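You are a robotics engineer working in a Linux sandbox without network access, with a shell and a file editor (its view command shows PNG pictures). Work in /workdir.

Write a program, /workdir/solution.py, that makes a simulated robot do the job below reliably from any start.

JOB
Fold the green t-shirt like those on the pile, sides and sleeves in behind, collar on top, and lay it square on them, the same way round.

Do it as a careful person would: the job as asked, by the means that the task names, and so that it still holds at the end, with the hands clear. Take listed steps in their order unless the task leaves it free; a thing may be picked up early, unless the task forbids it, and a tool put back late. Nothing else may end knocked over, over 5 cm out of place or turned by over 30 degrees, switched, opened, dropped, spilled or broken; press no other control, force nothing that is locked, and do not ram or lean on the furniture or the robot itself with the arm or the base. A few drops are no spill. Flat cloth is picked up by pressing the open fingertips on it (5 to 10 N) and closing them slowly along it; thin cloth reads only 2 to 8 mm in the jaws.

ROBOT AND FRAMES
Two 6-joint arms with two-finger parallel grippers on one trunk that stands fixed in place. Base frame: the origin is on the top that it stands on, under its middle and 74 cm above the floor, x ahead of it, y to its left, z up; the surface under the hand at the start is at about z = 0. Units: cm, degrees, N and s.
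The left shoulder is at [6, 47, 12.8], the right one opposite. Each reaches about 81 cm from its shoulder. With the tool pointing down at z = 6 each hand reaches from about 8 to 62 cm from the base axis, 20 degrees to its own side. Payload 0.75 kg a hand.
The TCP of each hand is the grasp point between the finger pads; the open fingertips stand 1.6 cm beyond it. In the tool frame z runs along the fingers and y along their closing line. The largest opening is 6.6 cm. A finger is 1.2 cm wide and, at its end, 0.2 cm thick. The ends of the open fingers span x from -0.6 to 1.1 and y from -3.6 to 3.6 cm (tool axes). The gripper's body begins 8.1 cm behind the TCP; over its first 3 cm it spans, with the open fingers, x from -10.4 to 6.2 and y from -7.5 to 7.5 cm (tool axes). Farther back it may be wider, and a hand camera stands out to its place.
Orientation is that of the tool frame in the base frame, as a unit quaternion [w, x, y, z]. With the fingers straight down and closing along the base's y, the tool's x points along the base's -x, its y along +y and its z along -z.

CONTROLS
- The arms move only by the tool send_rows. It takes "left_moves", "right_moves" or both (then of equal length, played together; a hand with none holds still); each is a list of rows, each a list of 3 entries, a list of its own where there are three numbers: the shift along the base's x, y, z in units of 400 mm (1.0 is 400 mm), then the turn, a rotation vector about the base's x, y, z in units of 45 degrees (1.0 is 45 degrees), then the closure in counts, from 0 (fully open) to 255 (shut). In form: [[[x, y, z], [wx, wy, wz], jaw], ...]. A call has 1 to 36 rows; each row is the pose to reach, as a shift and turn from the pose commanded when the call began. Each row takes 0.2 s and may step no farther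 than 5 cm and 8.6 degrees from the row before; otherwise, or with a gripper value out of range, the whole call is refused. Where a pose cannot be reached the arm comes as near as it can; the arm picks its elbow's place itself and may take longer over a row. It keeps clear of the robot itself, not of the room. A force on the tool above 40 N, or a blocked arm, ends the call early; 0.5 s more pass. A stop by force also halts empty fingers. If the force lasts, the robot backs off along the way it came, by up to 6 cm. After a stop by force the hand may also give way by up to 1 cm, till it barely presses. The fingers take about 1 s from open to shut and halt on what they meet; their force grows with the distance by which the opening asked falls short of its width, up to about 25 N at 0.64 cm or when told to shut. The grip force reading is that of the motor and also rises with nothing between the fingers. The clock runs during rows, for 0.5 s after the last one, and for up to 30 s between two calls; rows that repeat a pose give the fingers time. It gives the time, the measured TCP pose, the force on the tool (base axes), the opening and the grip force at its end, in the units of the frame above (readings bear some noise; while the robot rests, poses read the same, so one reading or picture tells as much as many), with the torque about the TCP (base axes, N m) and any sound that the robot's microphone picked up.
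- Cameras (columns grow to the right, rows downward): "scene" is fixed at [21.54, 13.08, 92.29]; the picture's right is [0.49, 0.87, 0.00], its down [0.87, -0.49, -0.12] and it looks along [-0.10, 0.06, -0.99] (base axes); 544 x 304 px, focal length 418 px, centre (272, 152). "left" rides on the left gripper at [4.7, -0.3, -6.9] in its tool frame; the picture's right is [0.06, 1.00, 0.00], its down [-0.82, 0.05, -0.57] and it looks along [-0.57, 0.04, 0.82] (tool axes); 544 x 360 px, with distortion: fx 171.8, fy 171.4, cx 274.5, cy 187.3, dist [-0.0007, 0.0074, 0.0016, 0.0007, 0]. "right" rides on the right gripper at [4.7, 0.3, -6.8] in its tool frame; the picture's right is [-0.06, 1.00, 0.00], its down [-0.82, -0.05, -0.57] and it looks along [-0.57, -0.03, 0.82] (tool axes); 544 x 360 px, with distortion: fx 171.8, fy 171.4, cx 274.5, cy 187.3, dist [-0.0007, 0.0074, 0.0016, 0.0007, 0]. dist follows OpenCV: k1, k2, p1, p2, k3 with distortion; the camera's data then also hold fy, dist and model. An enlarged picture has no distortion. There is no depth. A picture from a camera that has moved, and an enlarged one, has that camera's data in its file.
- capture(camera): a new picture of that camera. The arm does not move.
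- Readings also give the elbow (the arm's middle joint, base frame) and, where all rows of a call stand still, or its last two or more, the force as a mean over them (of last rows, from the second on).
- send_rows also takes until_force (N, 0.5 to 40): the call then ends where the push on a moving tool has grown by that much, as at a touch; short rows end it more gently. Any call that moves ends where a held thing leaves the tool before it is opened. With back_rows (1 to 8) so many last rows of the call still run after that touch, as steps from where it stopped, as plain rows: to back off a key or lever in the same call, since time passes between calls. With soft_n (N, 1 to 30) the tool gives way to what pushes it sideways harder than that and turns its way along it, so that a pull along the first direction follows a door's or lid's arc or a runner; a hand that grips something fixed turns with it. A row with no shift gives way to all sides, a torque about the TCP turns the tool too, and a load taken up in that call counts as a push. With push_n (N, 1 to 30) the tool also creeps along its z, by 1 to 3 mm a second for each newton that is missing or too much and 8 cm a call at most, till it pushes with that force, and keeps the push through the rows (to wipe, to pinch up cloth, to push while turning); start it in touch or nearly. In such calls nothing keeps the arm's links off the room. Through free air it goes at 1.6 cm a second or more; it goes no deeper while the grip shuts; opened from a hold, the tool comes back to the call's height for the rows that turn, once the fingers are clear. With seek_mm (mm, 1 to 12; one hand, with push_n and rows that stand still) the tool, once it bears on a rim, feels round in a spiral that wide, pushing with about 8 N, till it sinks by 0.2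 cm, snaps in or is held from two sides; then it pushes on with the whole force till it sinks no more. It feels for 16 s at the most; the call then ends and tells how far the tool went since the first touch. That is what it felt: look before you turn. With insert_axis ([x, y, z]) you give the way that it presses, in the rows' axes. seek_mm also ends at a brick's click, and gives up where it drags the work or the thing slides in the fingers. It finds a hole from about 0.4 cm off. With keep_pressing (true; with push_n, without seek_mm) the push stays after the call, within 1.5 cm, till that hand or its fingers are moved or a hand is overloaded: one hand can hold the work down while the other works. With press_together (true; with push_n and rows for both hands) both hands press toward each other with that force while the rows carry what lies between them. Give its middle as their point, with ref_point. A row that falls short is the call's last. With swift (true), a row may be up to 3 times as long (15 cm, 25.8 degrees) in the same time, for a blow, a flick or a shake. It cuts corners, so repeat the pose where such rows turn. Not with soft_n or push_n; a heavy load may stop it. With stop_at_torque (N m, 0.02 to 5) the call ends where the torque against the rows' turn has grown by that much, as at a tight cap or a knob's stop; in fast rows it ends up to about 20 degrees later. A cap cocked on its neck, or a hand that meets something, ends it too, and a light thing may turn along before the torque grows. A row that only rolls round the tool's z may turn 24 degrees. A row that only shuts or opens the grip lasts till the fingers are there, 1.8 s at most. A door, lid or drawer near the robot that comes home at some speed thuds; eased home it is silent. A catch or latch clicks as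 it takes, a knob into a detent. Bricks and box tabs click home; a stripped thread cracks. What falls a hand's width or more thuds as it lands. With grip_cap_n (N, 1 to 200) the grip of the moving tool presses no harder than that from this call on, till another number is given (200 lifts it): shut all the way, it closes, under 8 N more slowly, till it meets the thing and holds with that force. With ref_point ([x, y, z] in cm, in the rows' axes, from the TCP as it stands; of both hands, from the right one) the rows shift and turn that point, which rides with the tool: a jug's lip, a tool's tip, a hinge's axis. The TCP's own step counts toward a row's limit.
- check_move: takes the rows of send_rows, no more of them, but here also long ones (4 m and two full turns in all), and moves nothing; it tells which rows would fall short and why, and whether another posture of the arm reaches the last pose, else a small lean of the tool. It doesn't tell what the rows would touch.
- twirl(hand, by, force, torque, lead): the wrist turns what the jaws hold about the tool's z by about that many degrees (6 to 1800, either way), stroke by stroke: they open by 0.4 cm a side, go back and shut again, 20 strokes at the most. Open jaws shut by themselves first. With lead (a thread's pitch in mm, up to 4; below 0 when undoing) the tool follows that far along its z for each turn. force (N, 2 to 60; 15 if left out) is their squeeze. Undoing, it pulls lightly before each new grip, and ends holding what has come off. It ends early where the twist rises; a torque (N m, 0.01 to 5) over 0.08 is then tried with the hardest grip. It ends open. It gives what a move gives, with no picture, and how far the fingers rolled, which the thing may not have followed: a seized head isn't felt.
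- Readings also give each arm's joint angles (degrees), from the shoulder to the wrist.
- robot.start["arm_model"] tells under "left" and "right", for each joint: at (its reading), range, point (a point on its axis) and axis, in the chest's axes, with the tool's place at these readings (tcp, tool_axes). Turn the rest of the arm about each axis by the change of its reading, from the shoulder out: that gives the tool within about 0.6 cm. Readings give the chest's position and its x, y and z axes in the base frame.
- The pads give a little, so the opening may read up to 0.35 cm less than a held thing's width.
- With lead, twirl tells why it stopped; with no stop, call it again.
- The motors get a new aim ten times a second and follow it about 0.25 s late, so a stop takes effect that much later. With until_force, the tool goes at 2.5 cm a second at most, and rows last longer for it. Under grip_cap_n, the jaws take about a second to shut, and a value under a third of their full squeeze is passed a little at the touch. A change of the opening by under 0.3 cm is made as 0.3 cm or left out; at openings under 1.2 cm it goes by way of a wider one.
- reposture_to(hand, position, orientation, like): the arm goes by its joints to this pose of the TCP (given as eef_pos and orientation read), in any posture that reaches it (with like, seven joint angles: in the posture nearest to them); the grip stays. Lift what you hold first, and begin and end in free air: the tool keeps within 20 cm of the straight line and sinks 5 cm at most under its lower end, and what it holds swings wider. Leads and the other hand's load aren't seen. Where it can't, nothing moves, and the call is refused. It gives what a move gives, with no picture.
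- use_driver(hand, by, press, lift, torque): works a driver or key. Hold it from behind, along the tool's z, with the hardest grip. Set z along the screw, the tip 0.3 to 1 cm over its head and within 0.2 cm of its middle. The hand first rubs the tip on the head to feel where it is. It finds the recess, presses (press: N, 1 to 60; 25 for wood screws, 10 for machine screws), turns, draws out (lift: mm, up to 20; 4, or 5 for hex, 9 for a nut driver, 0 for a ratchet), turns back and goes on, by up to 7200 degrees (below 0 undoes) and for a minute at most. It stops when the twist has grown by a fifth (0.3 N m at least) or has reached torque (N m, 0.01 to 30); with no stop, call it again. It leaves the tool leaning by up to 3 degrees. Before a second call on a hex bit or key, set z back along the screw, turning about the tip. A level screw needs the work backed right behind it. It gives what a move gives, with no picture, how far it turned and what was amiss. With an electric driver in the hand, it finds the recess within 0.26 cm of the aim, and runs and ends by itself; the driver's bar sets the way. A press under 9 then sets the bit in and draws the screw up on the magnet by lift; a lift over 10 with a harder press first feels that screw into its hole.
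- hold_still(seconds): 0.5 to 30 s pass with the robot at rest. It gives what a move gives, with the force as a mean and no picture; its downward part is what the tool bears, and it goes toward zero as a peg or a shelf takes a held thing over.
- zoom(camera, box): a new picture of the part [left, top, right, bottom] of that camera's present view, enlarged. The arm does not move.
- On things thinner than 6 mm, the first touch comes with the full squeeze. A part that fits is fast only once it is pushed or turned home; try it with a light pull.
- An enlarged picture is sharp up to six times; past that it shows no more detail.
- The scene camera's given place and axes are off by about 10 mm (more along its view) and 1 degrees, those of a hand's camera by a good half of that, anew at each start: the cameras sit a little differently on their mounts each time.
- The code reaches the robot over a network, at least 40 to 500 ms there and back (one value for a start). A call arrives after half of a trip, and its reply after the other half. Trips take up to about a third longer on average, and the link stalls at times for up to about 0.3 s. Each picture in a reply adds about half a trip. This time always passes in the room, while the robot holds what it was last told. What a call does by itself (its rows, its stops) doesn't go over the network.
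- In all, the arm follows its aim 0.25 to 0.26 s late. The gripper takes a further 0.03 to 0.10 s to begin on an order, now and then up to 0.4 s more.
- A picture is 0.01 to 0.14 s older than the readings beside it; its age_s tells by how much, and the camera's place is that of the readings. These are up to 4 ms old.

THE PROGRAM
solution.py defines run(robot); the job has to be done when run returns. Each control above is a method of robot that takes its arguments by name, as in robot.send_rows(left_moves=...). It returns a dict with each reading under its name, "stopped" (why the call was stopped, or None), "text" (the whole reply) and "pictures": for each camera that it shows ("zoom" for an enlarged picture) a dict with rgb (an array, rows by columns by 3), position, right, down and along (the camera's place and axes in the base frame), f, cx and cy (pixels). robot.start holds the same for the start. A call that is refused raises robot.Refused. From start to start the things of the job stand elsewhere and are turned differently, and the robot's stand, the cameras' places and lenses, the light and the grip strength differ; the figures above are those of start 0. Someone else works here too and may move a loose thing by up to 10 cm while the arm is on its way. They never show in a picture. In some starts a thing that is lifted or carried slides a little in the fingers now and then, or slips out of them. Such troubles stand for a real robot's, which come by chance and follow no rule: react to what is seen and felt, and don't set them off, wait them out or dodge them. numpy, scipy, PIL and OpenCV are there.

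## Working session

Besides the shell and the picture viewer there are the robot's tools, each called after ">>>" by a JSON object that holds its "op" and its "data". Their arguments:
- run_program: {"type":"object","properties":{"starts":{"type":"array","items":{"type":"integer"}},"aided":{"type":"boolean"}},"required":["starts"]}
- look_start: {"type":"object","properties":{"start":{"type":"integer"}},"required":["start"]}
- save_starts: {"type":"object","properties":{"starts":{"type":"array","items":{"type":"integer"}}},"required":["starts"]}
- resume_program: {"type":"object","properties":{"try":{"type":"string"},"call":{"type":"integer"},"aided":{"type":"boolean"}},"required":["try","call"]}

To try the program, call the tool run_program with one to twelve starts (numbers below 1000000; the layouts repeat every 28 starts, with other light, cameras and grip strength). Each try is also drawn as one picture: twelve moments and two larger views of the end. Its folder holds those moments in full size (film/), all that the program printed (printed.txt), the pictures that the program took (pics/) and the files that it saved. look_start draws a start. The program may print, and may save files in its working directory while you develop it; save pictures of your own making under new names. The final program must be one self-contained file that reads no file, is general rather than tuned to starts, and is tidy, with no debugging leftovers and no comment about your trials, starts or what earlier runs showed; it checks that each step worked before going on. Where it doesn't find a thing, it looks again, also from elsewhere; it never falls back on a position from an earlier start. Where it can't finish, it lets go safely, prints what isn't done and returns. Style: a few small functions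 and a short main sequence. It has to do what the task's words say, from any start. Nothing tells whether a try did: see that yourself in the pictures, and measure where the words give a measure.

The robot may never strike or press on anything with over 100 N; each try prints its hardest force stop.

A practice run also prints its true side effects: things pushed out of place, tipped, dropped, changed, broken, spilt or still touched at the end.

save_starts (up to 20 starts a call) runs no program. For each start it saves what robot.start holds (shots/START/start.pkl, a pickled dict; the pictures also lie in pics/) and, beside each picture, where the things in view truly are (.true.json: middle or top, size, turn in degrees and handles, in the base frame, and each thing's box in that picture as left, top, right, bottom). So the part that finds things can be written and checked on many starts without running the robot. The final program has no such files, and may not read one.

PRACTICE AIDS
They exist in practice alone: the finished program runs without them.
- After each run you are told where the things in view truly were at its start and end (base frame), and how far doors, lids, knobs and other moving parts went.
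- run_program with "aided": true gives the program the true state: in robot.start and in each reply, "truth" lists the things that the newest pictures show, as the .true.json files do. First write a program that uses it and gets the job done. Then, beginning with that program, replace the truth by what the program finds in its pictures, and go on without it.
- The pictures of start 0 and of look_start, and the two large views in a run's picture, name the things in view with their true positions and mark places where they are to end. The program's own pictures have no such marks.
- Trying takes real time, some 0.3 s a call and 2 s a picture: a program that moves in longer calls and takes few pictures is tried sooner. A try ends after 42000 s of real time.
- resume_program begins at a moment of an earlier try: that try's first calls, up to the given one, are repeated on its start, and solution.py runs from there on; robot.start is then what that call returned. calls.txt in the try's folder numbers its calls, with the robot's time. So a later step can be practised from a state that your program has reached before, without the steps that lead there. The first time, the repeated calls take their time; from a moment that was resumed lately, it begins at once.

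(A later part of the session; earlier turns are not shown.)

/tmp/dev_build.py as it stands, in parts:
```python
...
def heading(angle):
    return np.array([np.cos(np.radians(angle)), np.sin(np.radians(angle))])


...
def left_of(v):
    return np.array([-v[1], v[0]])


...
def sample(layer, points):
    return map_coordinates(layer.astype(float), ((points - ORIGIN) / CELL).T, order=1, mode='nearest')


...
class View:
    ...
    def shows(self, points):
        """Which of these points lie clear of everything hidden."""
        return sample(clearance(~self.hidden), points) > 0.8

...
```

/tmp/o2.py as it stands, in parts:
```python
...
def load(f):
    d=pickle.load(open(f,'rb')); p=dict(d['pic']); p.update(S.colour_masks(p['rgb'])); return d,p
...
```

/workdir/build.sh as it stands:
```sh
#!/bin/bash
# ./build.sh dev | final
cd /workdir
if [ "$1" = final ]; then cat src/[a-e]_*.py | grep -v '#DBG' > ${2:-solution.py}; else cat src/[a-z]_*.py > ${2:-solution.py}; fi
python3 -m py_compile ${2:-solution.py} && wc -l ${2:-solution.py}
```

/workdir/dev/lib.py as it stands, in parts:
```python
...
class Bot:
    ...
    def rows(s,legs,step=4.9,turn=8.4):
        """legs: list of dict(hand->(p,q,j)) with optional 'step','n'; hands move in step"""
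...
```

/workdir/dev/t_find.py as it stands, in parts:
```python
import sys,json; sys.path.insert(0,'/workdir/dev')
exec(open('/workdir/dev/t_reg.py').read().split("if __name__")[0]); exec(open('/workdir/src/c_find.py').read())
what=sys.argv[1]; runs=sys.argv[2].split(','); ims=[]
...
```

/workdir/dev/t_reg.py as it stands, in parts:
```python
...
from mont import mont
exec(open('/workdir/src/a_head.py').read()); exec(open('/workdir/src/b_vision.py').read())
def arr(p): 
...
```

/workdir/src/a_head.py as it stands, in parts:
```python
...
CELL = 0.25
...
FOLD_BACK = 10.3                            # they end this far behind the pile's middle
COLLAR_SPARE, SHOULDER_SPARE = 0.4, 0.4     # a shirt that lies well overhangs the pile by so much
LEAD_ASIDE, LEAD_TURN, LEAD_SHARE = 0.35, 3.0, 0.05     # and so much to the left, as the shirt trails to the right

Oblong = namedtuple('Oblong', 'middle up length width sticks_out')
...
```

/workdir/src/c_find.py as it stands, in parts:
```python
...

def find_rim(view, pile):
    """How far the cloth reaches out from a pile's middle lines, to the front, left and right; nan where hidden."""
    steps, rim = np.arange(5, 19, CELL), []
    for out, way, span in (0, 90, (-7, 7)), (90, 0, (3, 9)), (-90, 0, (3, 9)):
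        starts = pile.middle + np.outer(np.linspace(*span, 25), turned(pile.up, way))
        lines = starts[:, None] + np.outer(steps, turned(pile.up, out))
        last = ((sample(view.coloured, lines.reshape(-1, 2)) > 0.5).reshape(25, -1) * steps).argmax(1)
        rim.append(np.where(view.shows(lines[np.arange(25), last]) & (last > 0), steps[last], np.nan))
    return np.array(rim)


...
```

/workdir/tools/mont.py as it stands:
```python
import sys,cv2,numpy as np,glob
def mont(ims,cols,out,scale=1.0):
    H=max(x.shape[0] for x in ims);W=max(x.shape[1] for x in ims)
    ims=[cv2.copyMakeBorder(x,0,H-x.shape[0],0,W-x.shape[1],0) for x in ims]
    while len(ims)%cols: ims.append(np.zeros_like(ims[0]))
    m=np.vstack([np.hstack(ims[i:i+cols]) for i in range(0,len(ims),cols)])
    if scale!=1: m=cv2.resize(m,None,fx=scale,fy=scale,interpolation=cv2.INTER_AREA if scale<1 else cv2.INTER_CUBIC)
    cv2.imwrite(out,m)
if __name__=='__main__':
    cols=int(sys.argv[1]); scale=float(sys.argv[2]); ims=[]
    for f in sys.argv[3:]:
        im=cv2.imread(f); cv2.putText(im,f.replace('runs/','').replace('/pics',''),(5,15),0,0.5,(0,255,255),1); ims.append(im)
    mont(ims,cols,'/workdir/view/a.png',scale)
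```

```bash
cd /workdir; ./build.sh dev /tmp/dev_build.py; cat dev/t_final.py; cat dev/t_stat.py; ls runs | tail -50; python3 dev/t_final.py view/f026.png 026 337,342,350,351,336,340
```

```text
1125 /tmp/dev_build.py
"""t_final.py out run: unaided end pictures in the frame of the pile as first seen, with measures"""
import sys,glob,json,cv2,numpy as np,importlib.util
sys.path.insert(0,'/workdir/tools')
from mont import mont
spec=importlib.util.spec_from_file_location('s','/tmp/dev_build.py'); S=importlib.util.module_from_spec(spec); spec.loader.exec_module(S)
def load(f):
    p={k:(np.array(v,float) if isinstance(v,list) else v) for k,v in json.load(open(f)).items()}
    p['rgb']=cv2.imread(f[:-4]+'png')[...,::-1].copy(); p.update(S.colour_masks(p['rgb'])); return p
ims=[];K=9;H=18
for s in sys.argv[3].split(','):
    r=f'/workdir/runs/{sys.argv[2]}_start{s}'; fs=sorted(glob.glob(r+'/pics/*_scene.json'))
    best=None
    for f in fs[1:-3]:
        v=S.View(load(f),'pile',3.5)
        try: o=S.find_oblong(v,S.find_print(v)[1])
        except Exception: continue
        a=v.patch.sum()
        if best is None or a>best[0]: best=a,o
    pile=best[1]; p=load(fs[-1]); v=S.View(p,'shirt',5.0); up=pile.up; lf=S.left_of(up)
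    g=S.find_oblong(v,up); o=(v.outline()-pile.middle)@np.array([up,lf]).T
    side=lambda lo,hi:[np.median(o[(o[:,0]>lo)&(o[:,0]<hi)&(k*o[:,1]>4),1])*k-pile.width/2 for k in (1,-1)]
    mid=o[abs(o[:,1])<8]; fr=np.percentile(mid[mid[:,0]>0,0],70)-pile.length/2; bk=-np.median(mid[mid[:,0]<0,0])-pile.length/2
    print('%s L%2d pile %.1fx%.1f shirt %.1fx%.1f turn %3.0f out %.1f | beyond edges: front %4.1f back %4.1f  shoulders L %4.1f R %4.1f  rear L %4.1f R %4.1f'%(s,int(s)%28,pile.length,pile.width,g.length,g.width,S.wrap(S.bearing(g.up)-S.bearing(up)),g.sticks_out,fr,bk,*side(4,8),*side(-9,-5)))
    a,b=np.mgrid[H:-H:2*H*K*1j,H:-H:2*H*K*1j]
    u,w=S.project(p,np.dstack([pile.middle+a[...,None]*up+b[...,None]*lf,np.full(a.shape,5.0)]))
    im=cv2.remap(np.ascontiguousarray(p['rgb'][...,::-1]),u.astype(np.float32),w.astype(np.float32),cv2.INTER_CUBIC)
    im=np.clip(im*(190/np.percentile(p['rgb'],90))*1.25,0,255).astype(np.uint8)
    px=lambda l:(int((H-l[1])*K),int((H-l[0])*K))
    cv2.rectangle(im,px((pile.length/2,pile.width/2)),px((-pile.length/2,-pile.width/2)),(255,255,255),1)
    cv2.putText(im,s,(4,14),0,.5,(0,0,255),1); ims.append(im)
mont(ims,4,sys.argv[1])
import sys,pickle,glob,numpy as np,importlib.util
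spec=importlib.util.spec_from_file_location('s','/tmp/dev_build.py'); S=importlib.util.module_from_spec(spec); spec.loader.exec_module(S)
def thing(d,n): return ([x for x in d['truth'] or [] if n in x['name']] or [None])[0]
P=pickle.load(open('/workdir/dev/piles.pkl','rb')); rows=[]
for r in sys.argv[1:]:
    s=int(r.split('start')[-1]); fs=sorted(glob.glob(r+'/*_end_scene.pkl'))
    if not fs: continue
    d=pickle.load(open(fs[-1],'rb')); g=thing(d,'green'); y=thing(d,'yellow') or P.get(s%28)
    if not g or not y: continue
    c=np.array(y['centre'][:2]); up=S.heading(y['yaw']+90); lf=S.left_of(up)
    loc=lambda q:np.array([(np.array(q[:2])-c)@up,(np.array(q[:2])-c)@lf])
    C=np.array([loc(q) for q in g['corners']]); F=C[C[:,0]>0]; B=C[C[:,0]<0]
    if len(F)!=2: continue
    F=F[np.argsort(-F[:,1])]; B=B[np.argsort(-B[:,1])]
    rot=lambda E:-np.degrees(np.arctan2(E[0,0]-E[1,0],E[0,1]-E[1,1]))
    n=loc(g['neck'])
    p=pickle.load(open(sorted(glob.glob(r+'/*_placed_scene.pkl'))[-1],'rb'))
    L,R=[S.read_pose(p['reading'],h)[:3] for h in S.HANDS]
    rows.append([y['yaw']+90,*c,*F.mean(0),*B.mean(0),*n,rot(F),rot(B),np.degrees(np.arctan2((F-B).mean(0)[1],(F-B).mean(0)[0])),F[0,1]-F[1,1],B[0,1]-B[1,1]])
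    print('%-12s L%2d'%(r[5:].replace('_start','/'),s%28),'brg %3.0f at %4.1f %5.1f | front %4.1f %4.1f back %5.1f %4.1f neck %4.1f %4.1f | rotF %3.0f rotB %3.0f axis %3.0f | wF %4.1f wB %4.1f'%tuple(rows[-1]))
A=np.array(rows); print('mean',A.mean(0).round(1)); print('sd  ',A.std(0).round(1))
pickle.dump(A,open('/tmp/A.pkl','wb'))
021_start94
021_start98
022_start109
022_start122
022_start126
022_start154
022_start52
022_start56
022_start57
022_start61
022_start78
022_start79
022_start82
022_start95
023_start282
023_start283
023_start285
023_start287
023_start289
023_start292
023_start293
023_start294
023_start296
023_start298
023_start304
023_start305
024_start308
024_start309
024_start312
024_start314
024_start316
024_start318
024_start319
024_start325
024_start329
024_start330
024_start331
024_start335
026_start336
026_start337
026_start340
026_start342
026_start345
026_start350
026_start351
026_start353
026_start355
026_start356
026_start358
026_start362
337 L 1 pile 20.6x20.9 shirt 20.3x20.1 turn  -9 out 2.2 | beyond edges: front -0.3 back -4.3  shoulders L  3.7 R -3.2  rear L -4.3 R -2.9
342 L 6 pile 23.2x20.4 shirt 24.8x21.7 turn  -8 out 0.6 | beyond edges: front -0.4 back  1.8  shoulders L -1.4 R  2.6  rear L  0.4 R  1.2
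350 L14 pile 23.8x20.8 shirt 24.3x23.2 turn  -1 out 1.1 | beyond edges: front -0.8 back  0.8  shoulders L  1.2 R  2.6  rear L -0.0 R  0.8
351 L15 pile 23.7x21.2 shirt 23.4x21.4 turn  -1 out 0.6 | beyond edges: front -2.2 back  1.6  shoulders L -0.3 R -0.2  rear L -0.8 R  0.2
336 L 0 pile 23.8x20.9 shirt 24.9x20.2 turn  -1 out 0.7 | beyond edges: front  0.8 back  0.0  shoulders L -0.2 R  0.5  rear L -0.5 R -0.5
340 L 4 pile 24.0x21.3 shirt 24.5x20.5 turn   1 out 0.9 | beyond edges: front -0.2 back  0.4  shoulders L  0.9 R -0.5  rear L -0.6 R -1.4
```

```bash
cd /workdir; python3 /tmp/o2.py 2>/dev/null | tail -26; cat src/y_variants.py | head -40; cat src/z_dbg.py; cat dev/dry.py
```

```text
4 (3, 9) 50 nL 29 nR 16 L err 0.82 0.73 R err 0.43 0.53 spare 0.31 | est-true 0.44 0.77 slope 0.71 front 10.90
4 (3, 9) 75 nL 29 nR 16 L err 0.97 0.72 R err 0.55 0.49 spare 0.43 | est-true 0.46 0.78 slope 0.71 front 10.90
4 (5, 9.5) 50 nL 29 nR 17 L err 0.82 0.68 R err 0.39 0.57 spare 0.35 | est-true 0.40 0.72 slope 0.76 front 10.90
4 (5, 9.5) 75 nL 29 nR 17 L err 0.96 0.71 R err 0.53 0.52 spare 0.48 | est-true 0.40 0.72 slope 0.76 front 10.90
4 (6, 10) 50 nL 30 nR 18 L err 0.63 0.65 R err 0.42 0.62 spare 0.31 | est-true 0.29 0.70 slope 0.80 front 10.90
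4 (6, 10) 75 nL 30 nR 18 L err 0.90 0.70 R err 0.54 0.53 spare 0.48 | est-true 0.38 0.72 slope 0.76 front 10.90
4 (7, 10.5) 50 nL 30 nR 19 L err 0.58 0.67 R err 0.34 0.72 spare 0.24 | est-true 0.30 0.74 slope 0.76 front 10.90
4 (7, 10.5) 75 nL 30 nR 19 L err 0.74 0.63 R err 0.50 0.56 spare 0.41 | est-true 0.29 0.68 slope 0.81 front 10.90
4.5 (3, 9) 50 nL 29 nR 16 L err 0.90 0.71 R err 0.24 0.48 spare 0.27 | est-true 0.55 0.75 slope 0.75 front 11.05
4.5 (3, 9) 75 nL 29 nR 16 L err 1.00 0.71 R err 0.31 0.47 spare 0.36 | est-true 0.57 0.74 slope 0.76 front 11.05
4.5 (5, 9.5) 50 nL 30 nR 17 L err 0.83 0.63 R err 0.25 0.53 spare 0.32 | est-true 0.47 0.67 slope 0.82 front 11.05
4.5 (5, 9.5) 75 nL 30 nR 17 L err 0.98 0.70 R err 0.30 0.50 spare 0.42 | est-true 0.52 0.68 slope 0.81 front 11.05
4.5 (6, 10) 50 nL 30 nR 18 L err 0.71 0.55 R err 0.23 0.59 spare 0.27 | est-true 0.39 0.63 slope 0.88 front 11.05
4.5 (6, 10) 75 nL 30 nR 18 L err 0.92 0.69 R err 0.35 0.55 spare 0.40 | est-true 0.48 0.70 slope 0.80 front 11.05
4.5 (7, 10.5) 50 nL 30 nR 19 L err 0.59 0.61 R err 0.17 0.68 spare 0.17 | est-true 0.38 0.70 slope 0.81 front 11.05
4.5 (7, 10.5) 75 nL 30 nR 19 L err 0.81 0.61 R err 0.31 0.56 spare 0.38 | est-true 0.39 0.66 slope 0.88 front 11.05
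5 (3, 9) 50 nL 29 nR 16 L err 0.95 0.71 R err 0.00 0.53 spare 0.19 | est-true 0.69 0.74 slope 0.79 front 11.23
5 (3, 9) 75 nL 29 nR 16 L err 1.08 0.69 R err 0.10 0.48 spare 0.31 | est-true 0.69 0.71 slope 0.80 front 11.23
5 (5, 9.5) 50 nL 30 nR 18 L err 0.84 0.60 R err 0.00 0.56 spare 0.22 | est-true 0.58 0.64 slope 0.89 front 11.23
5 (5, 9.5) 75 nL 30 nR 18 L err 1.04 0.68 R err 0.16 0.52 spare 0.39 | est-true 0.61 0.67 slope 0.85 front 11.23
5 (6, 10) 50 nL 30 nR 18 L err 0.77 0.54 R err -0.02 0.59 spare 0.19 | est-true 0.53 0.61 slope 0.96 front 11.23
5 (6, 10) 75 nL 30 nR 18 L err 0.97 0.64 R err 0.12 0.55 spare 0.35 | est-true 0.58 0.65 slope 0.90 front 11.23
5 (7, 10.5) 50 nL 30 nR 21 L err 0.61 0.49 R err -0.36 1.13 spare 0.03 | est-true 0.54 0.70 slope 0.83 front 11.23
5 (7, 10.5) 75 nL 30 nR 21 L err 0.85 0.60 R err -0.19 1.02 spare 0.25 | est-true 0.55 0.70 slope 0.88 front 11.23
true L,R mean -0.45863192961046967 0.3488038664465019 sd t 1.0937592299198753 half width sd 0.5200514085614973

VARIANTS = {}

# ---------------------------------------------------------------- development only
import os, pickle, time
STRAINS = []
def say(*a):
    with open('log.txt', 'a') as f: print(*a, file=f)
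def snap(arms, camera, name):
    arms.robot.label = name; arms.robot.capture(camera=camera)
class Logged:
    def __init__(s, robot):
        s.r, s.start, s.Refused, s.n, s.t0, s.label, s.arms = robot, robot.start, robot.Refused, 0, time.time(), None, None
        s.reading = {k: v for k, v in robot.start.items() if k != 'pictures'}; s.truth = {}
    def note(s, what, o, t):
        s.n += 1; msg = f"#{s.n} {what} t={o.get('time')} real={time.time()-t:.0f}/{time.time()-s.t0:.0f}"
        if 'rows' in what:
            s.reading = {k: v for k, v in o.items() if k != 'pictures'}
            for h in s.last:
                at = read_pose(o, h, s.last[h][3])
                msg += f" | {h[0]} {s.last[h].round(1).tolist()} err={(at-s.last[h]).round(1).tolist()} F={o[h+'_wrist_force']} w={o[h+'_gripper_width']}"
        for l in o['text'].split('\n'):
            if any(k in l for k in ('out of reach', 'stopped', 'sound', 'heard', 'left the', 'slip', 'short', 'leant')): msg += '\n    !! ' + l
        s.truth.update({k: x for x in o.get('truth') or [] for k in ('green', 'yellow') if k in x['name']})
        g = [x for x in o.get('truth') or [] if 'green' in x['name']]
        if g and 'rows' in what: g = g[0]; msg += f"\n      own={g.get('own_corners')} neck={g.get('neck')}"
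        say(msg); return o
    def send_rows(s, **k):
        t = time.time(); n = len(k.get('left_moves') or k['right_moves']); return s.note(f'{stage()} rows={n}', s.r.send_rows(**k), t)
    def check_move(s, **k):
        t = time.time(); return s.note('check', s.r.check_move(**k), t)
    def capture(s, camera):
        t = time.time(); o = s.note('cap ' + camera, s.r.capture(camera=camera), t)
        name = s.label or stage(); s.label = None
        pickle.dump(dict(pic=o['pictures'][camera], truth=o.get('truth'), reading=s.reading, n=s.n), open(f'{s.n:03d}_{name}_{camera}.pkl', 'wb'))
        return o
    def __getattr__(s, k): return getattr(s.r, k)
def stage():
    import sys
    f = sys._getframe(); names = []
    while f: names.append(f.f_code.co_name); f = f.f_back
    names = [n for n in names if n not in ('stage', 'send_rows', 'capture', 'move', 'picture', 'run', '_run', '<module>', 'set_jaws') and n in globals()]
    return '.'.join(names[::-1][-2:]).replace('_', '') or 'run'
_moves = Arms.moves
def _logged_moves(self, rows):
    self.robot.last = rows[-1]; return _moves(self, rows)
Arms.moves = _logged_moves
def start_id(robot):
    for i in range(30):
        s = pickle.load(open(f'/workdir/shots/{i}/start.pkl', 'rb'))
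        if np.allclose(s['pictures']['scene']['position'], robot.start['pictures']['scene']['position'], atol=0.05): return i
_run = run
def run(robot):
    sid = int(os.getcwd().split('start')[-1]) if 'start' in os.getcwd() else start_id(robot)
    v = VARIANTS.get(sid, {}); globals().update(v); say('START', sid, v)
    try: _run(Logged(robot))
    except Exception:
        import traceback; say(traceback.format_exc()); raise
"""Dry run of the dev build against a kinematic stand-in: dry.py starts [overrides] ; pictures come from run 017."""
import sys,os,pickle,glob,json,time; sys.path.insert(0,'/workdir/dev')
import lib, numpy as np
from mock import Mock
os.makedirs('/tmp/dry',exist_ok=True); os.chdir('/tmp/dry'); os.system('rm -rf /tmp/dry/*')
def arr(p): return {k:(np.array(v,float) if k in('position','right','down','along') else v) for k,v in p.items()}
def stack():
    f=sys._getframe(); names=[]; thing=None
    while f: names.append(f.f_code.co_name); thing=thing or f.f_locals.get('thing'); f=f.f_back
    return names,thing
class M(Mock):
    def __init__(s,i,rec):
        super().__init__(i%28); s.rec=rec; s.w={h:6.6 for h in lib.HANDS}; s.i=i; s.rows=0; s.calls=0
    def reply(s,**k):
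        o=super().reply(**k); o['stopped']=None
        for h in lib.HANDS: o[h+'_gripper_width']=s.w[h]
        return o
    def send_rows(s,**k):
        for h in lib.HANDS:
            if k.get(h+'_moves'): s.w[h]=max(0.65 if 'take_strip' in stack()[0] else 0.4,6.6*(1-k[h+'_moves'][-1][2]/255))
        s.rows+=len(k.get('left_moves') or k['right_moves']); s.calls+=1
        json.dumps(k); return super().send_rows(**k)
    def check_move(s,**k): json.dumps(k); return s.reply()
    def capture(s,camera):
        s.t+=.4; names,thing=stack(); p=s.start['pictures'][camera]
        for fn,nm in(('take_hem','takehem.survey'),('take_shoulder','takeshoulder.survey'),('lay',"takehem.survey")):
            if camera=='scene' and fn in names: p=pickle.load(open(sorted(glob.glob(f'/workdir/runs/{s.rec}/*_{nm}_scene.pkl'))[-1],'rb'))['pic']
        return s.reply(pictures={camera:arr(p)})
for i in map(int,sys.argv[1].split(',')):
    G={'__name__':'sol'}; exec(open('/tmp/dev_build.py').read(),G)
    G['mount_error']=lambda *a:np.zeros(3)
    G['register']=lambda view,picture,expected,search:(np.zeros(2),np.array([5.,1]))
    G['View'].require=lambda *a:None
    _fs=G['fold_sides']; last={}
    def fs(arms,cells):
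        _fs(arms,cells); up=G['heading'](G['STRIP_BEARING']); ac=G['left_of'](up); clear=(cells@ac+np.where(cells[:,0]<G['STRIP_X']+6,6.5,3)).max()
        c=np.array([G['STRIP_X'],max(G['STRIP_Y'],(clear-G['STRIP_X']*ac[0])/ac[1])]); last['s']=G['Oblong'](c+20.5*up+10.5*ac,up,47,21,0)
    G['fold_sides']=fs; G['find_strip']=lambda v:last['s']
    if len(sys.argv)>2: G['VARIANTS']={i:eval(sys.argv[2])}
    t=time.process_time(); os.makedirs(f'/tmp/dry/start{i}',exist_ok=True); os.chdir(f'/tmp/dry/start{i}')
    m=M(i,'017_start2'); G['run'](m); print(i,'sim time',round(m.t),'rows',m.rows,'calls',m.calls,'cpu',round(time.process_time()-t,1)); sys.stdout.flush(); os.system('grep -E "^(DROPS|FAILED|NOTE)" log.txt')
    W={}
    for v,st,row,ch in G['STRAINS']:
        if v>W.get(st,[0.5])[0]: W[st]=(round(v,1),{h[0]:p.round().astype(int).tolist() for h,p in row.items()})
    for st in W: print('    ',st,*W[st])
```

View /workdir/view/f026.png

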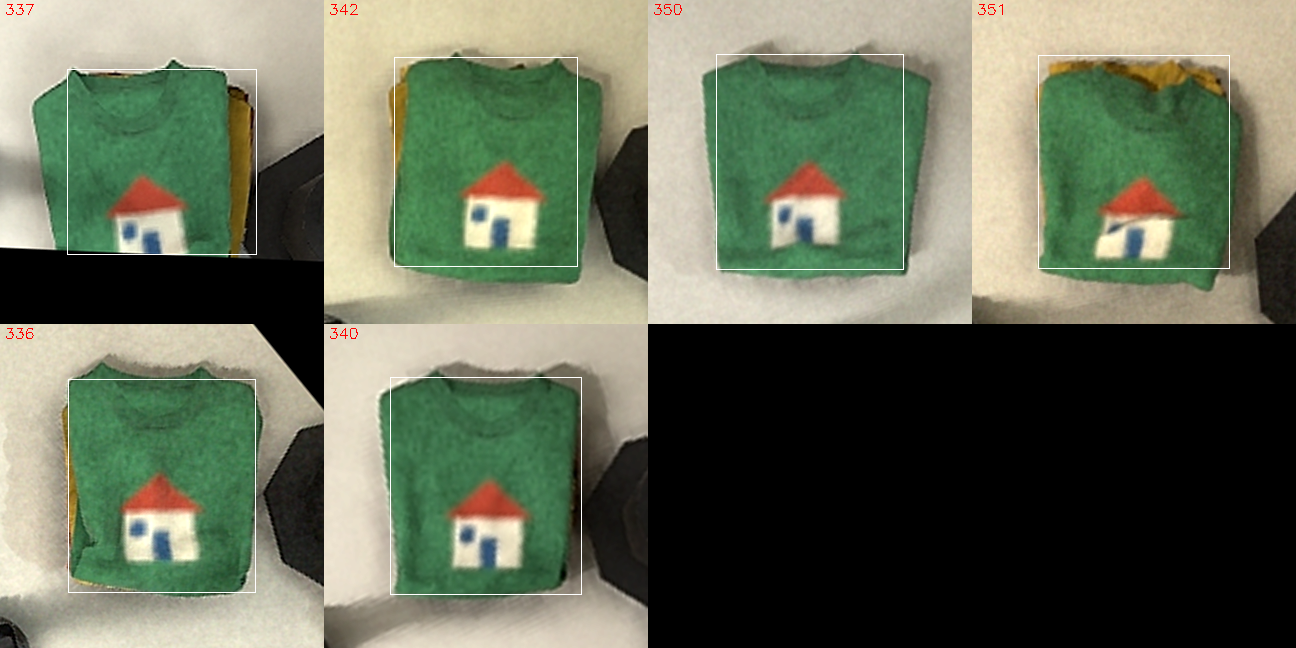

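```bash
cd /workdir; python3 dev/t_stat.py runs/02[012]_* 2>/dev/null; cat dev/t_skew.py | head -30; python3 - <<'E'
import pickle,glob
d=pickle.load(open(sorted(glob.glob('/workdir/runs/022_start52/*_end_scene.pkl'))[-1],'rb'))
print(d['truth'])
E
```

```text
020/29       L 1 brg  14 at  5.5 -25.2 | front 10.8  0.7 back -12.0  0.6 neck 12.2  1.6 | rotF   1 rotB   0 axis   0 | wF 22.1 wB 18.1
020/32       L 4 brg -14 at 14.2 -25.5 | front  8.9  0.1 back -12.5  0.7 neck 10.6 -0.4 | rotF  -3 rotB   5 axis  -1 | wF 23.1 wB 17.9
020/39       L11 brg  16 at 24.3 -25.6 | front  9.0 -0.6 back -13.2  1.1 neck 11.4  0.5 | rotF  -4 rotB  -4 axis  -4 | wF 22.3 wB 19.4
020/45       L17 brg  -5 at 18.6 -25.6 | front  9.9  1.4 back -12.3  0.2 neck 10.8  3.1 | rotF   3 rotB   5 axis   3 | wF 20.9 wB 17.5
020/55       L27 brg  20 at 22.2 -13.9 | front 10.7  0.3 back -12.8  0.2 neck 11.4  1.7 | rotF   3 rotB   0 axis   0 | wF 20.6 wB 17.8
020/59       L 3 brg   0 at 13.9 -25.1 | front 10.3  0.9 back -13.6 -0.3 neck 10.7  1.0 | rotF   3 rotB   6 axis   3 | wF 19.8 wB 17.8
020/64       L 8 brg  -6 at 20.0 -24.1 | front  9.7 -1.7 back -12.9  0.6 neck 11.0 -0.6 | rotF  -1 rotB  -1 axis  -6 | wF 21.4 wB 18.1
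020/66       L10 brg  -1 at 22.0  -9.7 | front  9.3 -0.3 back -12.2  0.5 neck 11.0 -0.2 | rotF  -1 rotB  -0 axis  -2 | wF 21.7 wB 17.2
020/70       L14 brg -34 at 21.9 -16.5 | front  9.3 -0.0 back -13.3  0.2 neck 10.6  0.4 | rotF   0 rotB   3 axis  -1 | wF 22.7 wB 17.7
020/77       L21 brg -13 at 22.9 -23.0 | front  9.8  0.5 back -13.1  1.2 neck 10.5  1.2 | rotF   2 rotB  -3 axis  -2 | wF 20.5 wB 18.1
020/91       L 7 brg -35 at 13.8 -25.5 | front  9.5  1.2 back -14.2  0.5 neck  9.9  1.9 | rotF   3 rotB   1 axis   2 | wF 18.8 wB 19.5
021/105      L21 brg -13 at 22.9 -23.0 | front 10.1  0.8 back -12.8  0.3 neck 11.5  0.6 | rotF   3 rotB   0 axis   1 | wF 22.5 wB 18.6
021/119      L 7 brg -25 at 14.2 -24.4 | front 10.7 -0.2 back -12.5  0.7 neck 12.0  0.4 | rotF   2 rotB  -3 axis  -2 | wF 21.3 wB 19.1
021/51       L23 brg  25 at 19.8 -22.7 | front 12.4 -1.4 back -10.6 -0.8 neck 13.0 -1.7 | rotF   3 rotB   3 axis  -1 | wF 21.6 wB 18.9
021/54       L26 brg -16 at 17.2 -23.2 | front 11.2  1.7 back -11.1  0.5 neck 11.7  2.8 | rotF   3 rotB   6 axis   3 | wF 20.2 wB 19.0
021/60       L 4 brg -15 at 14.1 -25.5 | front 10.6 -0.5 back -12.4  0.5 neck 11.7 -1.8 | rotF  -1 rotB   0 axis  -3 | wF 21.3 wB 17.1
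021/67       L11 brg  16 at 24.3 -25.6 | front 10.4 -1.3 back -11.7 -0.4 neck 12.3 -0.8 | rotF  -0 rotB   2 axis  -2 | wF 23.0 wB 20.3
021/73       L17 brg  -5 at 18.5 -25.5 | front  9.9  1.0 back -11.7  0.2 neck 11.7  2.4 | rotF   1 rotB   2 axis   2 | wF 23.0 wB 19.5
021/83       L27 brg  20 at 22.2 -13.9 | front 10.4  0.1 back -12.0 -0.1 neck 11.3 -0.1 | rotF   4 rotB   2 axis   1 | wF 21.7 wB 19.9
021/92       L 8 brg  -3 at 20.5 -24.1 | front 11.0  0.2 back -11.8  0.2 neck 13.4 -0.3 | rotF  -1 rotB  -2 axis  -0 | wF 20.5 wB 21.0
021/94       L10 brg  -1 at 22.0  -9.7 | front 10.1 -1.3 back -12.2  0.6 neck 11.4 -2.0 | rotF  -9 rotB  -2 axis  -5 | wF 21.1 wB 18.4
021/98       L14 brg -29 at 21.9 -15.9 | front 13.4  0.1 back  -4.5 -7.6 neck 13.9 -3.3 | rotF   8 rotB  15 axis  23 | wF 18.6 wB 17.9
022/122      L10 brg  -3 at 21.6  -9.3 | front 10.8 -0.7 back -11.9  0.3 neck 12.3 -0.7 | rotF  -3 rotB  -1 axis  -2 | wF 21.0 wB 18.2
022/126      L14 brg -29 at 21.9 -15.9 | front 10.0 -0.7 back -12.3 -0.0 neck 11.3 -1.6 | rotF   0 rotB   2 axis  -2 | wF 22.6 wB 19.8
022/154      L14 brg -42 at 17.5 -12.3 | front 11.3  0.3 back -11.2 -0.2 neck 12.7  1.2 | rotF   1 rotB   3 axis   1 | wF 22.0 wB 19.0
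022/52       L24 brg  17 at 17.1 -24.4 | front 10.3 -2.6 back -12.0  0.3 neck 11.3 -2.8 | rotF  -7 rotB  -4 axis  -8 | wF 19.9 wB 19.5
022/56       L 0 brg -16 at 13.8 -23.4 | front 10.3 -0.3 back -11.5  0.5 neck 11.8  0.2 | rotF  -0 rotB  -4 axis  -2 | wF 21.2 wB 19.6
022/57       L 1 brg  13 at  5.8 -25.3 | front  9.6  0.4 back -11.5  1.3 neck 11.3  0.2 | rotF   1 rotB  -1 axis  -2 | wF 22.0 wB 17.9
022/61       L 5 brg  26 at 17.0 -21.5 | front  8.2 -2.0 back -14.1  0.7 neck  9.2 -0.4 | rotF  -6 rotB  -4 axis  -7 | wF 20.9 wB 18.7
022/78       L22 brg   0 at  4.8 -24.3 | front 10.9 -1.3 back -11.6  1.2 neck 12.4 -2.5 | rotF  -5 rotB  -6 axis  -6 | wF 22.0 wB 19.0
022/79       L23 brg  27 at 20.6 -22.5 | front 11.8 -1.0 back -11.5 -0.2 neck 12.5 -1.5 | rotF   2 rotB  -3 axis  -2 | wF 20.9 wB 18.6
022/82       L26 brg -17 at 16.4 -23.0 | front 11.7  0.4 back -11.5 -0.4 neck 12.6  1.1 | rotF   2 rotB   2 axis   2 | wF 21.6 wB 19.9
022/95       L11 brg  16 at 24.3 -25.6 | front 10.6 -1.3 back -12.0 -0.3 neck 12.0 -0.3 | rotF   0 rotB   1 axis  -3 | wF 20.3 wB 18.9
mean [ -3.4  18.1 -21.2  10.4  -0.2 -12.    0.1  11.6  -0.    0.1   0.5  -0.7
  21.3  18.7]
sd   [19.1  5.2  5.3  1.   1.   1.6  1.4  1.   1.6  3.5  4.   5.1  1.1  0.9]
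import sys,pickle,glob,re,numpy as np,importlib.util
spec=importlib.util.spec_from_file_location('s','/tmp/dev_build.py'); S=importlib.util.module_from_spec(spec); spec.loader.exec_module(S)
def thing(d,n): return ([x for x in d['truth'] or [] if n in x['name']] or [None])[0]
def nums(s): return [float(x) for x in re.findall(r'-?\d+\.\d*',s.replace('float64',''))]
rows=[]
for r in sys.argv[1:]:
    L=open(r+'/log.txt').read().split('\n')
    i=[k for k,l in enumerate(L) if l.startswith('DROPS')][-1]
    regs=[l for l in L[:i] if l.startswith('REG')][-2:]; oL,oR=[np.array(nums(l)[:2]) for l in regs]
    pile=nums([l for l in L if l.startswith('PILE')][-1]); pup=np.array(pile[2:4])
    j=[k for k,l in enumerate(L) if l.startswith('GRASP')][-1]; g=nums(L[j]); pL,eL,wL,pR,eR,wR=np.array(g[:6]),np.array(g[6:9]),g[9],np.array(g[10:16]),np.array(g[16:19]),g[19]
    sreg=[np.array(nums(l)[:2]) for l in L[:j] if l.startswith('REG')][-2:]
    y=[y for y in (thing(pickle.load(open(f,'rb')),'yellow') for f in sorted(glob.glob(r+'/*survey_scene.pkl'))[::-1]) if y][0]
    up=S.heading(y['yaw']+90); lf=S.left_of(up)
    f=(glob.glob(r+'/*_short_scene.pkl') or glob.glob(r+'/*_placed_scene.pkl'))[0]; d=pickle.load(open(f,'rb')); gr=thing(d,'green')
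    hL,hR=(S.read_pose(d['reading'],h) for h in S.HANDS); mid=(hL+hR)[:2]/2
    c=np.array(gr['corners'])[:,:2]-mid; a,b=c@up,c@lf; rear=np.argsort(a)[:2]; rear=rear[np.argsort(-b[rear])]
    neck=(np.array(gr['neck'][:2])-mid)@lf; rmid=b[rear].mean(); hem=(np.array(gr['own_corners'])[:2,:2].mean(0)-mid)@lf
    ds=pickle.load(open([f for f in sorted(glob.glob(r+'/*survey_scene.pkl')) if 'takestrip' in f][-1],'rb')); gs=thing(ds,'green')
    p=dict(ds['pic']); p.update(S.colour_masks(p['rgb'])); v=S.View(p,'shirt',1)
    try:
        st=S.find_strip(v); o=v.outline(); al=(o-st.middle)@st.up
        top=S.fit_sides(o[(al>0)&(al<18)],st.middle,st.up)[0]; bot=S.fit_sides(o[(al<0)&(al>-18)],st.middle,st.up)[0]; pu=S.find_print(v)[1]
        bt,bb,bp=(S.bearing(x)-S.bearing(st.up) for x in (top,bot,pu)); sup=st.up
    except Exception as e: bt=bb=bp=0; sup=S.heading(6)
    rows.append([neck-rmid,a[rear[1]]-a[rear[0]],(oR-oL)@up,(hR-hL)[:2]@up,(eR-eL)[:2]@sup,(sreg[1]-sreg[0])@sup,bt,bb,bp,wR-wL,S.bearing(pup)-y['yaw']-90,hem-rmid,rmid])
    print(r[5:].ljust(12),' '.join(f'{x:6.1f}' for x in rows[-1]))
print('             neck  rear  hover  hands  gerr   sreg   top    bot   print  width  pileang  hem   rmid')
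A=np.array(rows); print('mean        ',' '.join(f'{x:6.2f}' for x in A.mean(0))); print('corr        ',' '.join(f'{x:6.2f}' for x in np.corrcoef(A.T)[0])); np.save('/tmp/skew.npy',A)
[{'name': 'green t-shirt', 'centre': [15.7, -25.8, 5.5], 'corners': [[26.0, -14.0, 5.3], [3.3, -18.1, 5.3], [7.7, -37.1, 7.9], [29.4, -33.8, 2.6]], 'top_z': 8.6, 'own_corners': [[23.8, -19.4, 5.2], [23.5, -25.5, 6.1], [20.6, -21.4, 5.6], [20.8, -30.2, 6.1]], 'lies_open': 0.28, 'neck': [28.7, -23.8, 4.3]}, {'name': 'folded yellow t-shirt', 'centre': [17.1, -24.4, 3.1], 'size': [21.5, 24.4, 2.1], 'yaw': -73.0, 'tilt': 0, 'foot_top_z': [2.1, 4.1]}, {'name': 'folded red t-shirt', 'centre': [18.4, -24.2, 1.0], 'size': [21.5, 24.4, 2.1], 'yaw': -76.0, 'tilt': 0, 'foot_top_z': [-0.2, 2.2]}]
```

```bash
cd /workdir; cat > /tmp/h.py <<'E'
import sys,pickle,glob,numpy as np,importlib.util
spec=importlib.util.spec_from_file_location('s','/tmp/dev_build.py'); S=importlib.util.module_from_spec(spec); spec.loader.exec_module(S)
def thing(d,n): return ([x for x in d['truth'] or [] if n in x['name']] or [None])[0]
P=pickle.load(open('/workdir/dev/piles.pkl','rb')); rows=[]
for r in sorted(glob.glob('runs/02[012]_*')):
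    s=int(r.split('start')[-1]); fs=sorted(glob.glob(r+'/*_end_scene.pkl'))
    if not fs or s in (98,): continue
    d=pickle.load(open(fs[-1],'rb')); g=thing(d,'green'); y=thing(d,'yellow') or P.get(s%28)
    if not g or not y: continue
    c=np.array(y['centre'][:2]); up=S.heading(y['yaw']+90); lf=S.left_of(up)
    loc=lambda q:np.array([(np.array(q[:2])-c)@up,(np.array(q[:2])-c)@lf])
    C=np.array([loc(q) for q in g['corners']]); F=C[C[:,0]>0]; B=C[C[:,0]<0]
    O=np.array([loc(q) for q in g['own_corners']])
    rows.append([F.mean(0)[1]-B.mean(0)[1],loc(g['neck'])[1]-B.mean(0)[1],O[:2,1].mean()-B.mean(0)[1],B.mean(0)[1]])
    print(r[5:].ljust(13),np.round(rows[-1],1),O.round(1).tolist())
A=np.array(rows); print(A.mean(0).round(2),A.std(0).round(2)); print(np.corrcoef(A.T).round(2)); print(np.polyfit(A[:,0],A[:,2],1))
E
python3 /tmp/h.py
```

```text
020_start29   [0.1 1.  0.3 0.6] [[7.7, 3.9], [6.5, -2.1], [5.4, 4.7], [4.3, -3.3]]
020_start32   [-0.5 -1.1  4.6  0.7] [[7.3, 5.8], [1.7, 4.7], [2.4, 4.3], [5.3, -2.1]]
020_start39   [-1.7 -0.6  1.7  1.1] [[6.9, 2.5], [0.4, 3.1], [3.1, 2.1], [1.9, -3.5]]
020_start45   [1.2 2.8 5.7 0.2] [[1.9, 6.1], [-1.1, 5.7], [4.8, 3.9], [2.4, -4.8]]
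020_start55   [0.  1.5 2.5 0.2] [[7.3, 4.4], [3.8, 1.2], [4.3, 4.3], [4.0, -5.1]]
020_start59   [ 1.2  1.3  2.5 -0.3] [[6.2, 4.8], [5.6, -0.3], [2.9, 6.4], [3.3, -5.3]]
020_start64   [-2.3 -1.1  3.3  0.6] [[8.5, 5.3], [-0.3, 2.5], [4.2, 2.9], [4.4, -5.0]]
020_start66   [-0.8 -0.7  6.5  0.5] [[6.5, 6.8], [1.6, 7.2], [2.6, 4.2], [5.8, -4.3]]
020_start70   [-0.3  0.2  5.2  0.2] [[7.3, 5.8], [0.7, 5.0], [4.0, 4.1], [5.1, -2.8]]
020_start77   [-0.7 -0.   6.3  1.2] [[7.7, 10.0], [3.0, 4.9], [4.1, 4.9], [3.0, -3.0]]
020_start91   [0.7 1.4 3.4 0.5] [[6.4, 7.1], [3.3, 0.9], [1.8, 4.4], [0.3, -4.6]]
021_start105  [ 0.5  0.3 -0.1  0.3] [[7.7, 3.9], [6.6, -3.6], [3.5, 4.8], [4.7, -3.1]]
021_start119  [-0.9 -0.3  0.2  0.7] [[7.9, 4.3], [6.8, -2.5], [4.2, 4.4], [3.3, -4.4]]
021_start51   [-0.6 -0.9  2.  -0.8] [[8.1, 3.4], [5.4, -1.1], [6.6, 2.5], [5.9, -4.8]]
021_start54   [1.2 2.4 1.8 0.5] [[8.7, 4.1], [6.8, 0.5], [4.0, 6.9], [5.2, -3.7]]
021_start60   [-1.  -2.3  1.1  0.5] [[8.0, 5.3], [8.3, -2.1], [2.7, 5.0], [5.0, -4.7]]
021_start67   [-0.8 -0.4  4.  -0.4] [[8.4, 5.6], [3.9, 1.6], [5.7, 1.7], [3.4, -3.7]]
021_start73   [0.8 2.2 0.8 0.2] [[9.7, 3.2], [8.2, -1.2], [4.9, 2.7], [4.7, -3.8]]
021_start83   [ 0.2  0.   0.2 -0.1] [[7.9, 4.6], [6.5, -4.3], [4.3, 4.5], [3.3, -1.3]]
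021_start92   [-0.1 -0.5 -0.5  0.2] [[4.8, -0.4], [5.8, -0.1], [2.7, 2.9], [2.3, -4.2]]
021_start94   [-1.9 -2.6  0.2  0.6] [[8.4, 2.2], [5.3, -0.7], [3.5, 1.7], [4.7, -5.1]]
022_start122  [-1.  -0.9  0.8  0.3] [[8.4, 1.8], [4.1, 0.2], [3.9, 3.7], [3.9, -5.2]]
022_start126  [-0.6 -1.6  1.3 -0. ] [[8.1, 5.2], [7.9, -2.7], [4.4, 2.6], [4.6, -3.6]]
022_start154  [ 0.5  1.5  2.2 -0.2] [[7.8, 6.2], [6.2, -2.2], [5.7, 3.9], [4.6, -3.6]]
022_start52   [-3.  -3.1 -0.4  0.3] [[7.9, 2.8], [5.8, -2.9], [4.2, 1.8], [1.8, -6.6]]
022_start56   [-0.8 -0.3 -1.9  0.5] [[9.2, 2.4], [8.7, -5.2], [3.9, 5.4], [3.1, -5.0]]
022_start57   [-0.8 -1.1  2.2  1.3] [[7.8, 5.6], [8.7, 1.3], [3.6, 5.5], [3.6, -3.0]]
022_start61   [-2.7 -1.   1.1  0.7] [[7.1, 3.9], [0.6, -0.4], [3.1, 1.6], [-0.7, -6.4]]
022_start78   [-2.5 -3.7 -3.1  1.2] [[8.4, 1.8], [8.2, -5.7], [5.0, 5.0], [5.5, -3.8]]
022_start79   [-0.9 -1.4  1.3 -0.2] [[8.9, 2.3], [5.0, 0.1], [5.2, 5.2], [4.4, -4.5]]
022_start82   [ 0.8  1.5  0.4 -0.4] [[7.7, 2.5], [6.7, -2.4], [4.6, 3.3], [5.7, -4.9]]
022_start95   [-1.1 -0.1  2.1 -0.3] [[8.5, 3.4], [2.9, 0.2], [3.8, 2.8], [3.1, -5.5]]
[-0.55 -0.24  1.8   0.32] [1.11 1.54 2.2  0.49]
[[ 1.    0.86  0.25 -0.39]
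 [ 0.86  1.    0.35 -0.29]
 [ 0.25  0.35  1.   -0.04]
 [-0.39 -0.29 -0.04  1.  ]]
[0.48711319 2.06416312]
```

```bash
cd /workdir; python3 - <<'E'
import re
p='src/c_find.py'; s=open(p).read()
i=s.index('def find_rim(')
s=s[:i]+'''def find_edge(view, starts, out):
    """How far the cloth reaches out from a row of points; nan where its edge is hidden."""
    steps = np.arange(6.5, 19, CELL)
    lines = starts[:, None] + np.outer(steps, out)
    last = ((sample(view.coloured, lines.reshape(-1, 2)) > 0.5).reshape(len(starts), -1) * steps).argmax(1)
    seen = steps[last][view.shows(lines[np.arange(len(starts)), last]) & (last > 0)]
    return np.median(seen) if len(seen) > 4 else np.nan


def find_rim(view, pile):
    """How far the cloth reaches from a pile's middle: to the front and, at the shoulders, to the left and right."""
    across, row = left_of(pile.up), np.linspace(-1, 1, 25)[:, None]
    front = find_edge(view, pile.middle + 7 * row * across, pile.up)
    shoulders = pile.middle + (np.nan_to_num(front, nan=pile.length / 2) - 4 + 2 * row) * pile.up
    return np.array([front, find_edge(view, shoulders, across), find_edge(view, shoulders, -across)])


def find_overhang(view, pile, rim):
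    """How far the shirt's collar end lies ahead of its place on a pile's rim, and to the left; nan where hidden."""
    rim = np.where(np.isnan(rim), [np.nan, pile.width - rim[2], pile.width - rim[1]], rim)
    front, left, right = find_rim(view, pile) - rim - OVERHANG
    find_overhang.last = front, left, right #DBG
    aside = [a for a in (left, -right) if abs(a) < 6]
    return front, np.mean(aside) if aside else np.nan
'''
open(p,'w').write(s)
p='src/a_head.py'; s=open(p).read()
s=s.replace("COLLAR_SPARE, SHOULDER_SPARE = 0.4, 0.4     # a shirt that lies well overhangs the pile by so much\n","")
s=s.replace("as the shirt trails to the right\n","as the shirt trails to the right\n"
"OVERHANG = (0.5, 0.6, -0.1)                 # a shirt that lies well seems so far over the front, left and right edge\n"
"RESERVE, SWING, LEVER = 2, 8, 19            # the pull and turn that are kept for squaring it, and the turn's radius\n")
open(p,'w').write(s)
E
./build.sh dev /tmp/dev_build.py
cat > /tmp/o3.py <<'E'
exec(open('/tmp/o2.py').read().split('def rim')[0])
import warnings; warnings.simplefilter('ignore')
for z in (4.5,5):
    rows=[]
    for name,before,pile,V,L,R,n in data:
        rim=S.find_rim(before,pile); f,a=S.find_overhang(V[z],pile,rim)
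        rows.append([f,a,*S.find_overhang.last[1:],L,R,*n])
        if z==5: print(name.ljust(13),'rim',rim.round(1),'front %.1f aside %.1f | L %.1f R %.1f | true L %.1f R %.1f neck %.1f %.1f'%tuple(rows[-1]))
    A=np.array(rows); t=(A[:,4]-A[:,5])/2; ok=np.isfinite(A[:,1])
    print(z,'n',np.isfinite(A[:,:4]).sum(0),len(A),'aside err %.2f %.2f slope %.2f'%(np.nanmean(A[:,1]-t),np.nanstd(A[:,1]-t),np.polyfit(A[ok,1],t[ok],1)[0]),'L %.2f %.2f R %.2f %.2f'%(np.nanmean(A[:,2]-t),np.nanstd(A[:,2]-t),np.nanmean(A[:,3]+t),np.nanstd(A[:,3]+t)),'neck-front %.2f %.2f'%(np.nanmean(A[:,6]-A[:,0]),np.nanstd(A[:,6]-A[:,0])))
E
python3 /tmp/o3.py
```

```text
1132 /tmp/dev_build.py
4.5 n [30 30 29 18] 31 aside err 0.08 0.70 slope 0.79 L 0.14 0.69 R 0.27 0.74 neck-front 11.55 0.29
020_start29   rim [11.2 10.5 10.2] front -0.5 aside 1.4 | L 1.4 R nan | true L 1.2 R -0.7 neck 11.5 1.9
020_start32   rim [11.5 10.8  nan] front -1.0 aside 1.1 | L 1.1 R nan | true L 0.9 R 0.7 neck 10.6 -0.4
020_start39   rim [10.5 10.2  nan] front -0.5 aside -0.3 | L -0.3 R nan | true L -0.2 R 1.0 neck 11.4 0.5
020_start45   rim [nan nan nan] front nan aside nan | L nan R nan | true L 1.0 R -1.9 neck 10.8 3.0
020_start55   rim [11.2 10.8 10.2] front -0.5 aside -0.1 | L -0.3 R -0.1 | true L -0.2 R -0.7 neck 11.4 1.7
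020_start59   rim [11.2 10.5 10.2] front -1.0 aside -0.3 | L -0.3 R nan | true L 0.1 R -1.9 neck 10.7 1.1
020_start64   rim [11.2 10.5 10.2] front -1.0 aside -0.1 | L -0.1 R nan | true L -2.3 R 2.1 neck 10.4 -1.1
020_start66   rim [11.2 10.5 10.2] front -0.5 aside 0.9 | L 0.9 R nan | true L -0.1 R 0.4 neck 11.0 -0.2
020_start70   rim [11.5 10.8 10.5] front -0.6 aside 0.2 | L 0.2 R nan | true L -0.1 R 1.9 neck 10.9 -1.1
020_start77   rim [11.2 10.5 10.2] front -1.0 aside 1.4 | L 1.4 R nan | true L 0.1 R -1.0 neck 10.5 1.2
020_start91   rim [11.2 10.2 10. ] front -1.5 aside -1.0 | L -1.4 R 0.6 | true L -3.2 R 0.3 neck 10.2 -1.0
021_start105  rim [11.2 10.5 10.2] front -0.2 aside 0.5 | L 1.4 R 0.3 | true L 1.3 R -0.3 neck 11.4 0.6
021_start119  rim [11.5 10.5 10.2] front 0.2 aside -0.4 | L -0.1 R 0.7 | true L -0.3 R -0.0 neck 12.0 0.4
021_start51   rim [11.2 10.5 10.5] front -0.2 aside -1.7 | L -1.9 R 1.6 | true L -1.8 R 1.9 neck 11.7 -2.1
021_start54   rim [11.5 10.5 10.5] front 0.2 aside 2.0 | L 1.6 R -2.4 | true L 1.0 R -2.5 neck 11.7 2.7
021_start60   rim [11.2 10.5 10.2] front -0.2 aside -0.8 | L -0.8 R 0.8 | true L -0.8 R 0.6 neck 11.5 -2.1
021_start67   rim [11.  10.5 10.2] front 0.8 aside -1.5 | L -0.8 R 2.1 | true L -0.6 R 2.1 neck 12.3 -0.8
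021_start73   rim [11. 10. 10.] front -0.2 aside 0.4 | L 1.1 R 0.3 | true L 1.7 R -0.3 neck 11.6 2.4
021_start83   rim [10.8 10.  10. ] front -0.2 aside -0.5 | L -0.3 R 0.6 | true L 0.3 R -0.0 neck 11.3 -0.1
021_start92   rim [11.2 10.5 10.5] front 1.5 aside 0.0 | L -0.3 R -0.4 | true L -0.4 R -0.7 neck 13.4 -0.3
021_start94   rim [11.8 10.8 10.5] front -0.2 aside -0.5 | L -0.3 R 0.7 | true L -1.5 R 1.8 neck 11.4 -2.0
022_start122  rim [11.2 10.5 10.2] front 0.5 aside -0.3 | L -0.3 R nan | true L -0.9 R 0.4 neck 12.3 -0.7
022_start126  rim [11.2 10.5 10.2] front -0.5 aside -0.1 | L -0.1 R nan | true L -0.1 R 1.1 neck 11.3 -1.6
022_start52   rim [11.5 10.8 10.5] front -0.2 aside -2.0 | L -2.6 R 1.4 | true L -2.8 R 1.9 neck 11.3 -2.8
022_start56   rim [11.5 10.5 10.2] front 0.2 aside -0.9 | L -0.6 R 1.1 | true L -0.4 R 0.1 neck 11.8 0.2
022_start57   rim [11.2 10.5 10.2] front -1.0 aside -0.1 | L nan R 0.1 | true L 0.6 R -0.2 neck 11.0 0.0
022_start61   rim [11.2 10.5 10.5] front -2.2 aside -1.3 | L -1.6 R 1.0 | true L -2.2 R 1.6 neck 9.2 -0.2
022_start78   rim [11.5 10.5  9.5] front 0.2 aside -1.1 | L -1.1 R nan | true L -1.0 R 1.6 neck 12.4 -2.5
022_start79   rim [11.5 10.5 10.2] front -0.2 aside -1.1 | L -1.4 R 0.8 | true L -1.5 R 0.9 neck 11.9 -1.8
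022_start82   rim [11.5 10.5 10.2] front 0.0 aside 0.4 | L 0.4 R nan | true L 0.1 R -0.1 neck 11.9 0.9
022_start95   rim [11.2 10.5 10.2] front 0.0 aside -1.4 | L -1.9 R 0.8 | true L -1.9 R 0.7 neck 12.0 -0.3
5 n [30 30 29 18] 31 aside err 0.23 0.68 slope 0.85 L 0.25 0.69 R 0.01 0.76 neck-front 11.73 0.21
```

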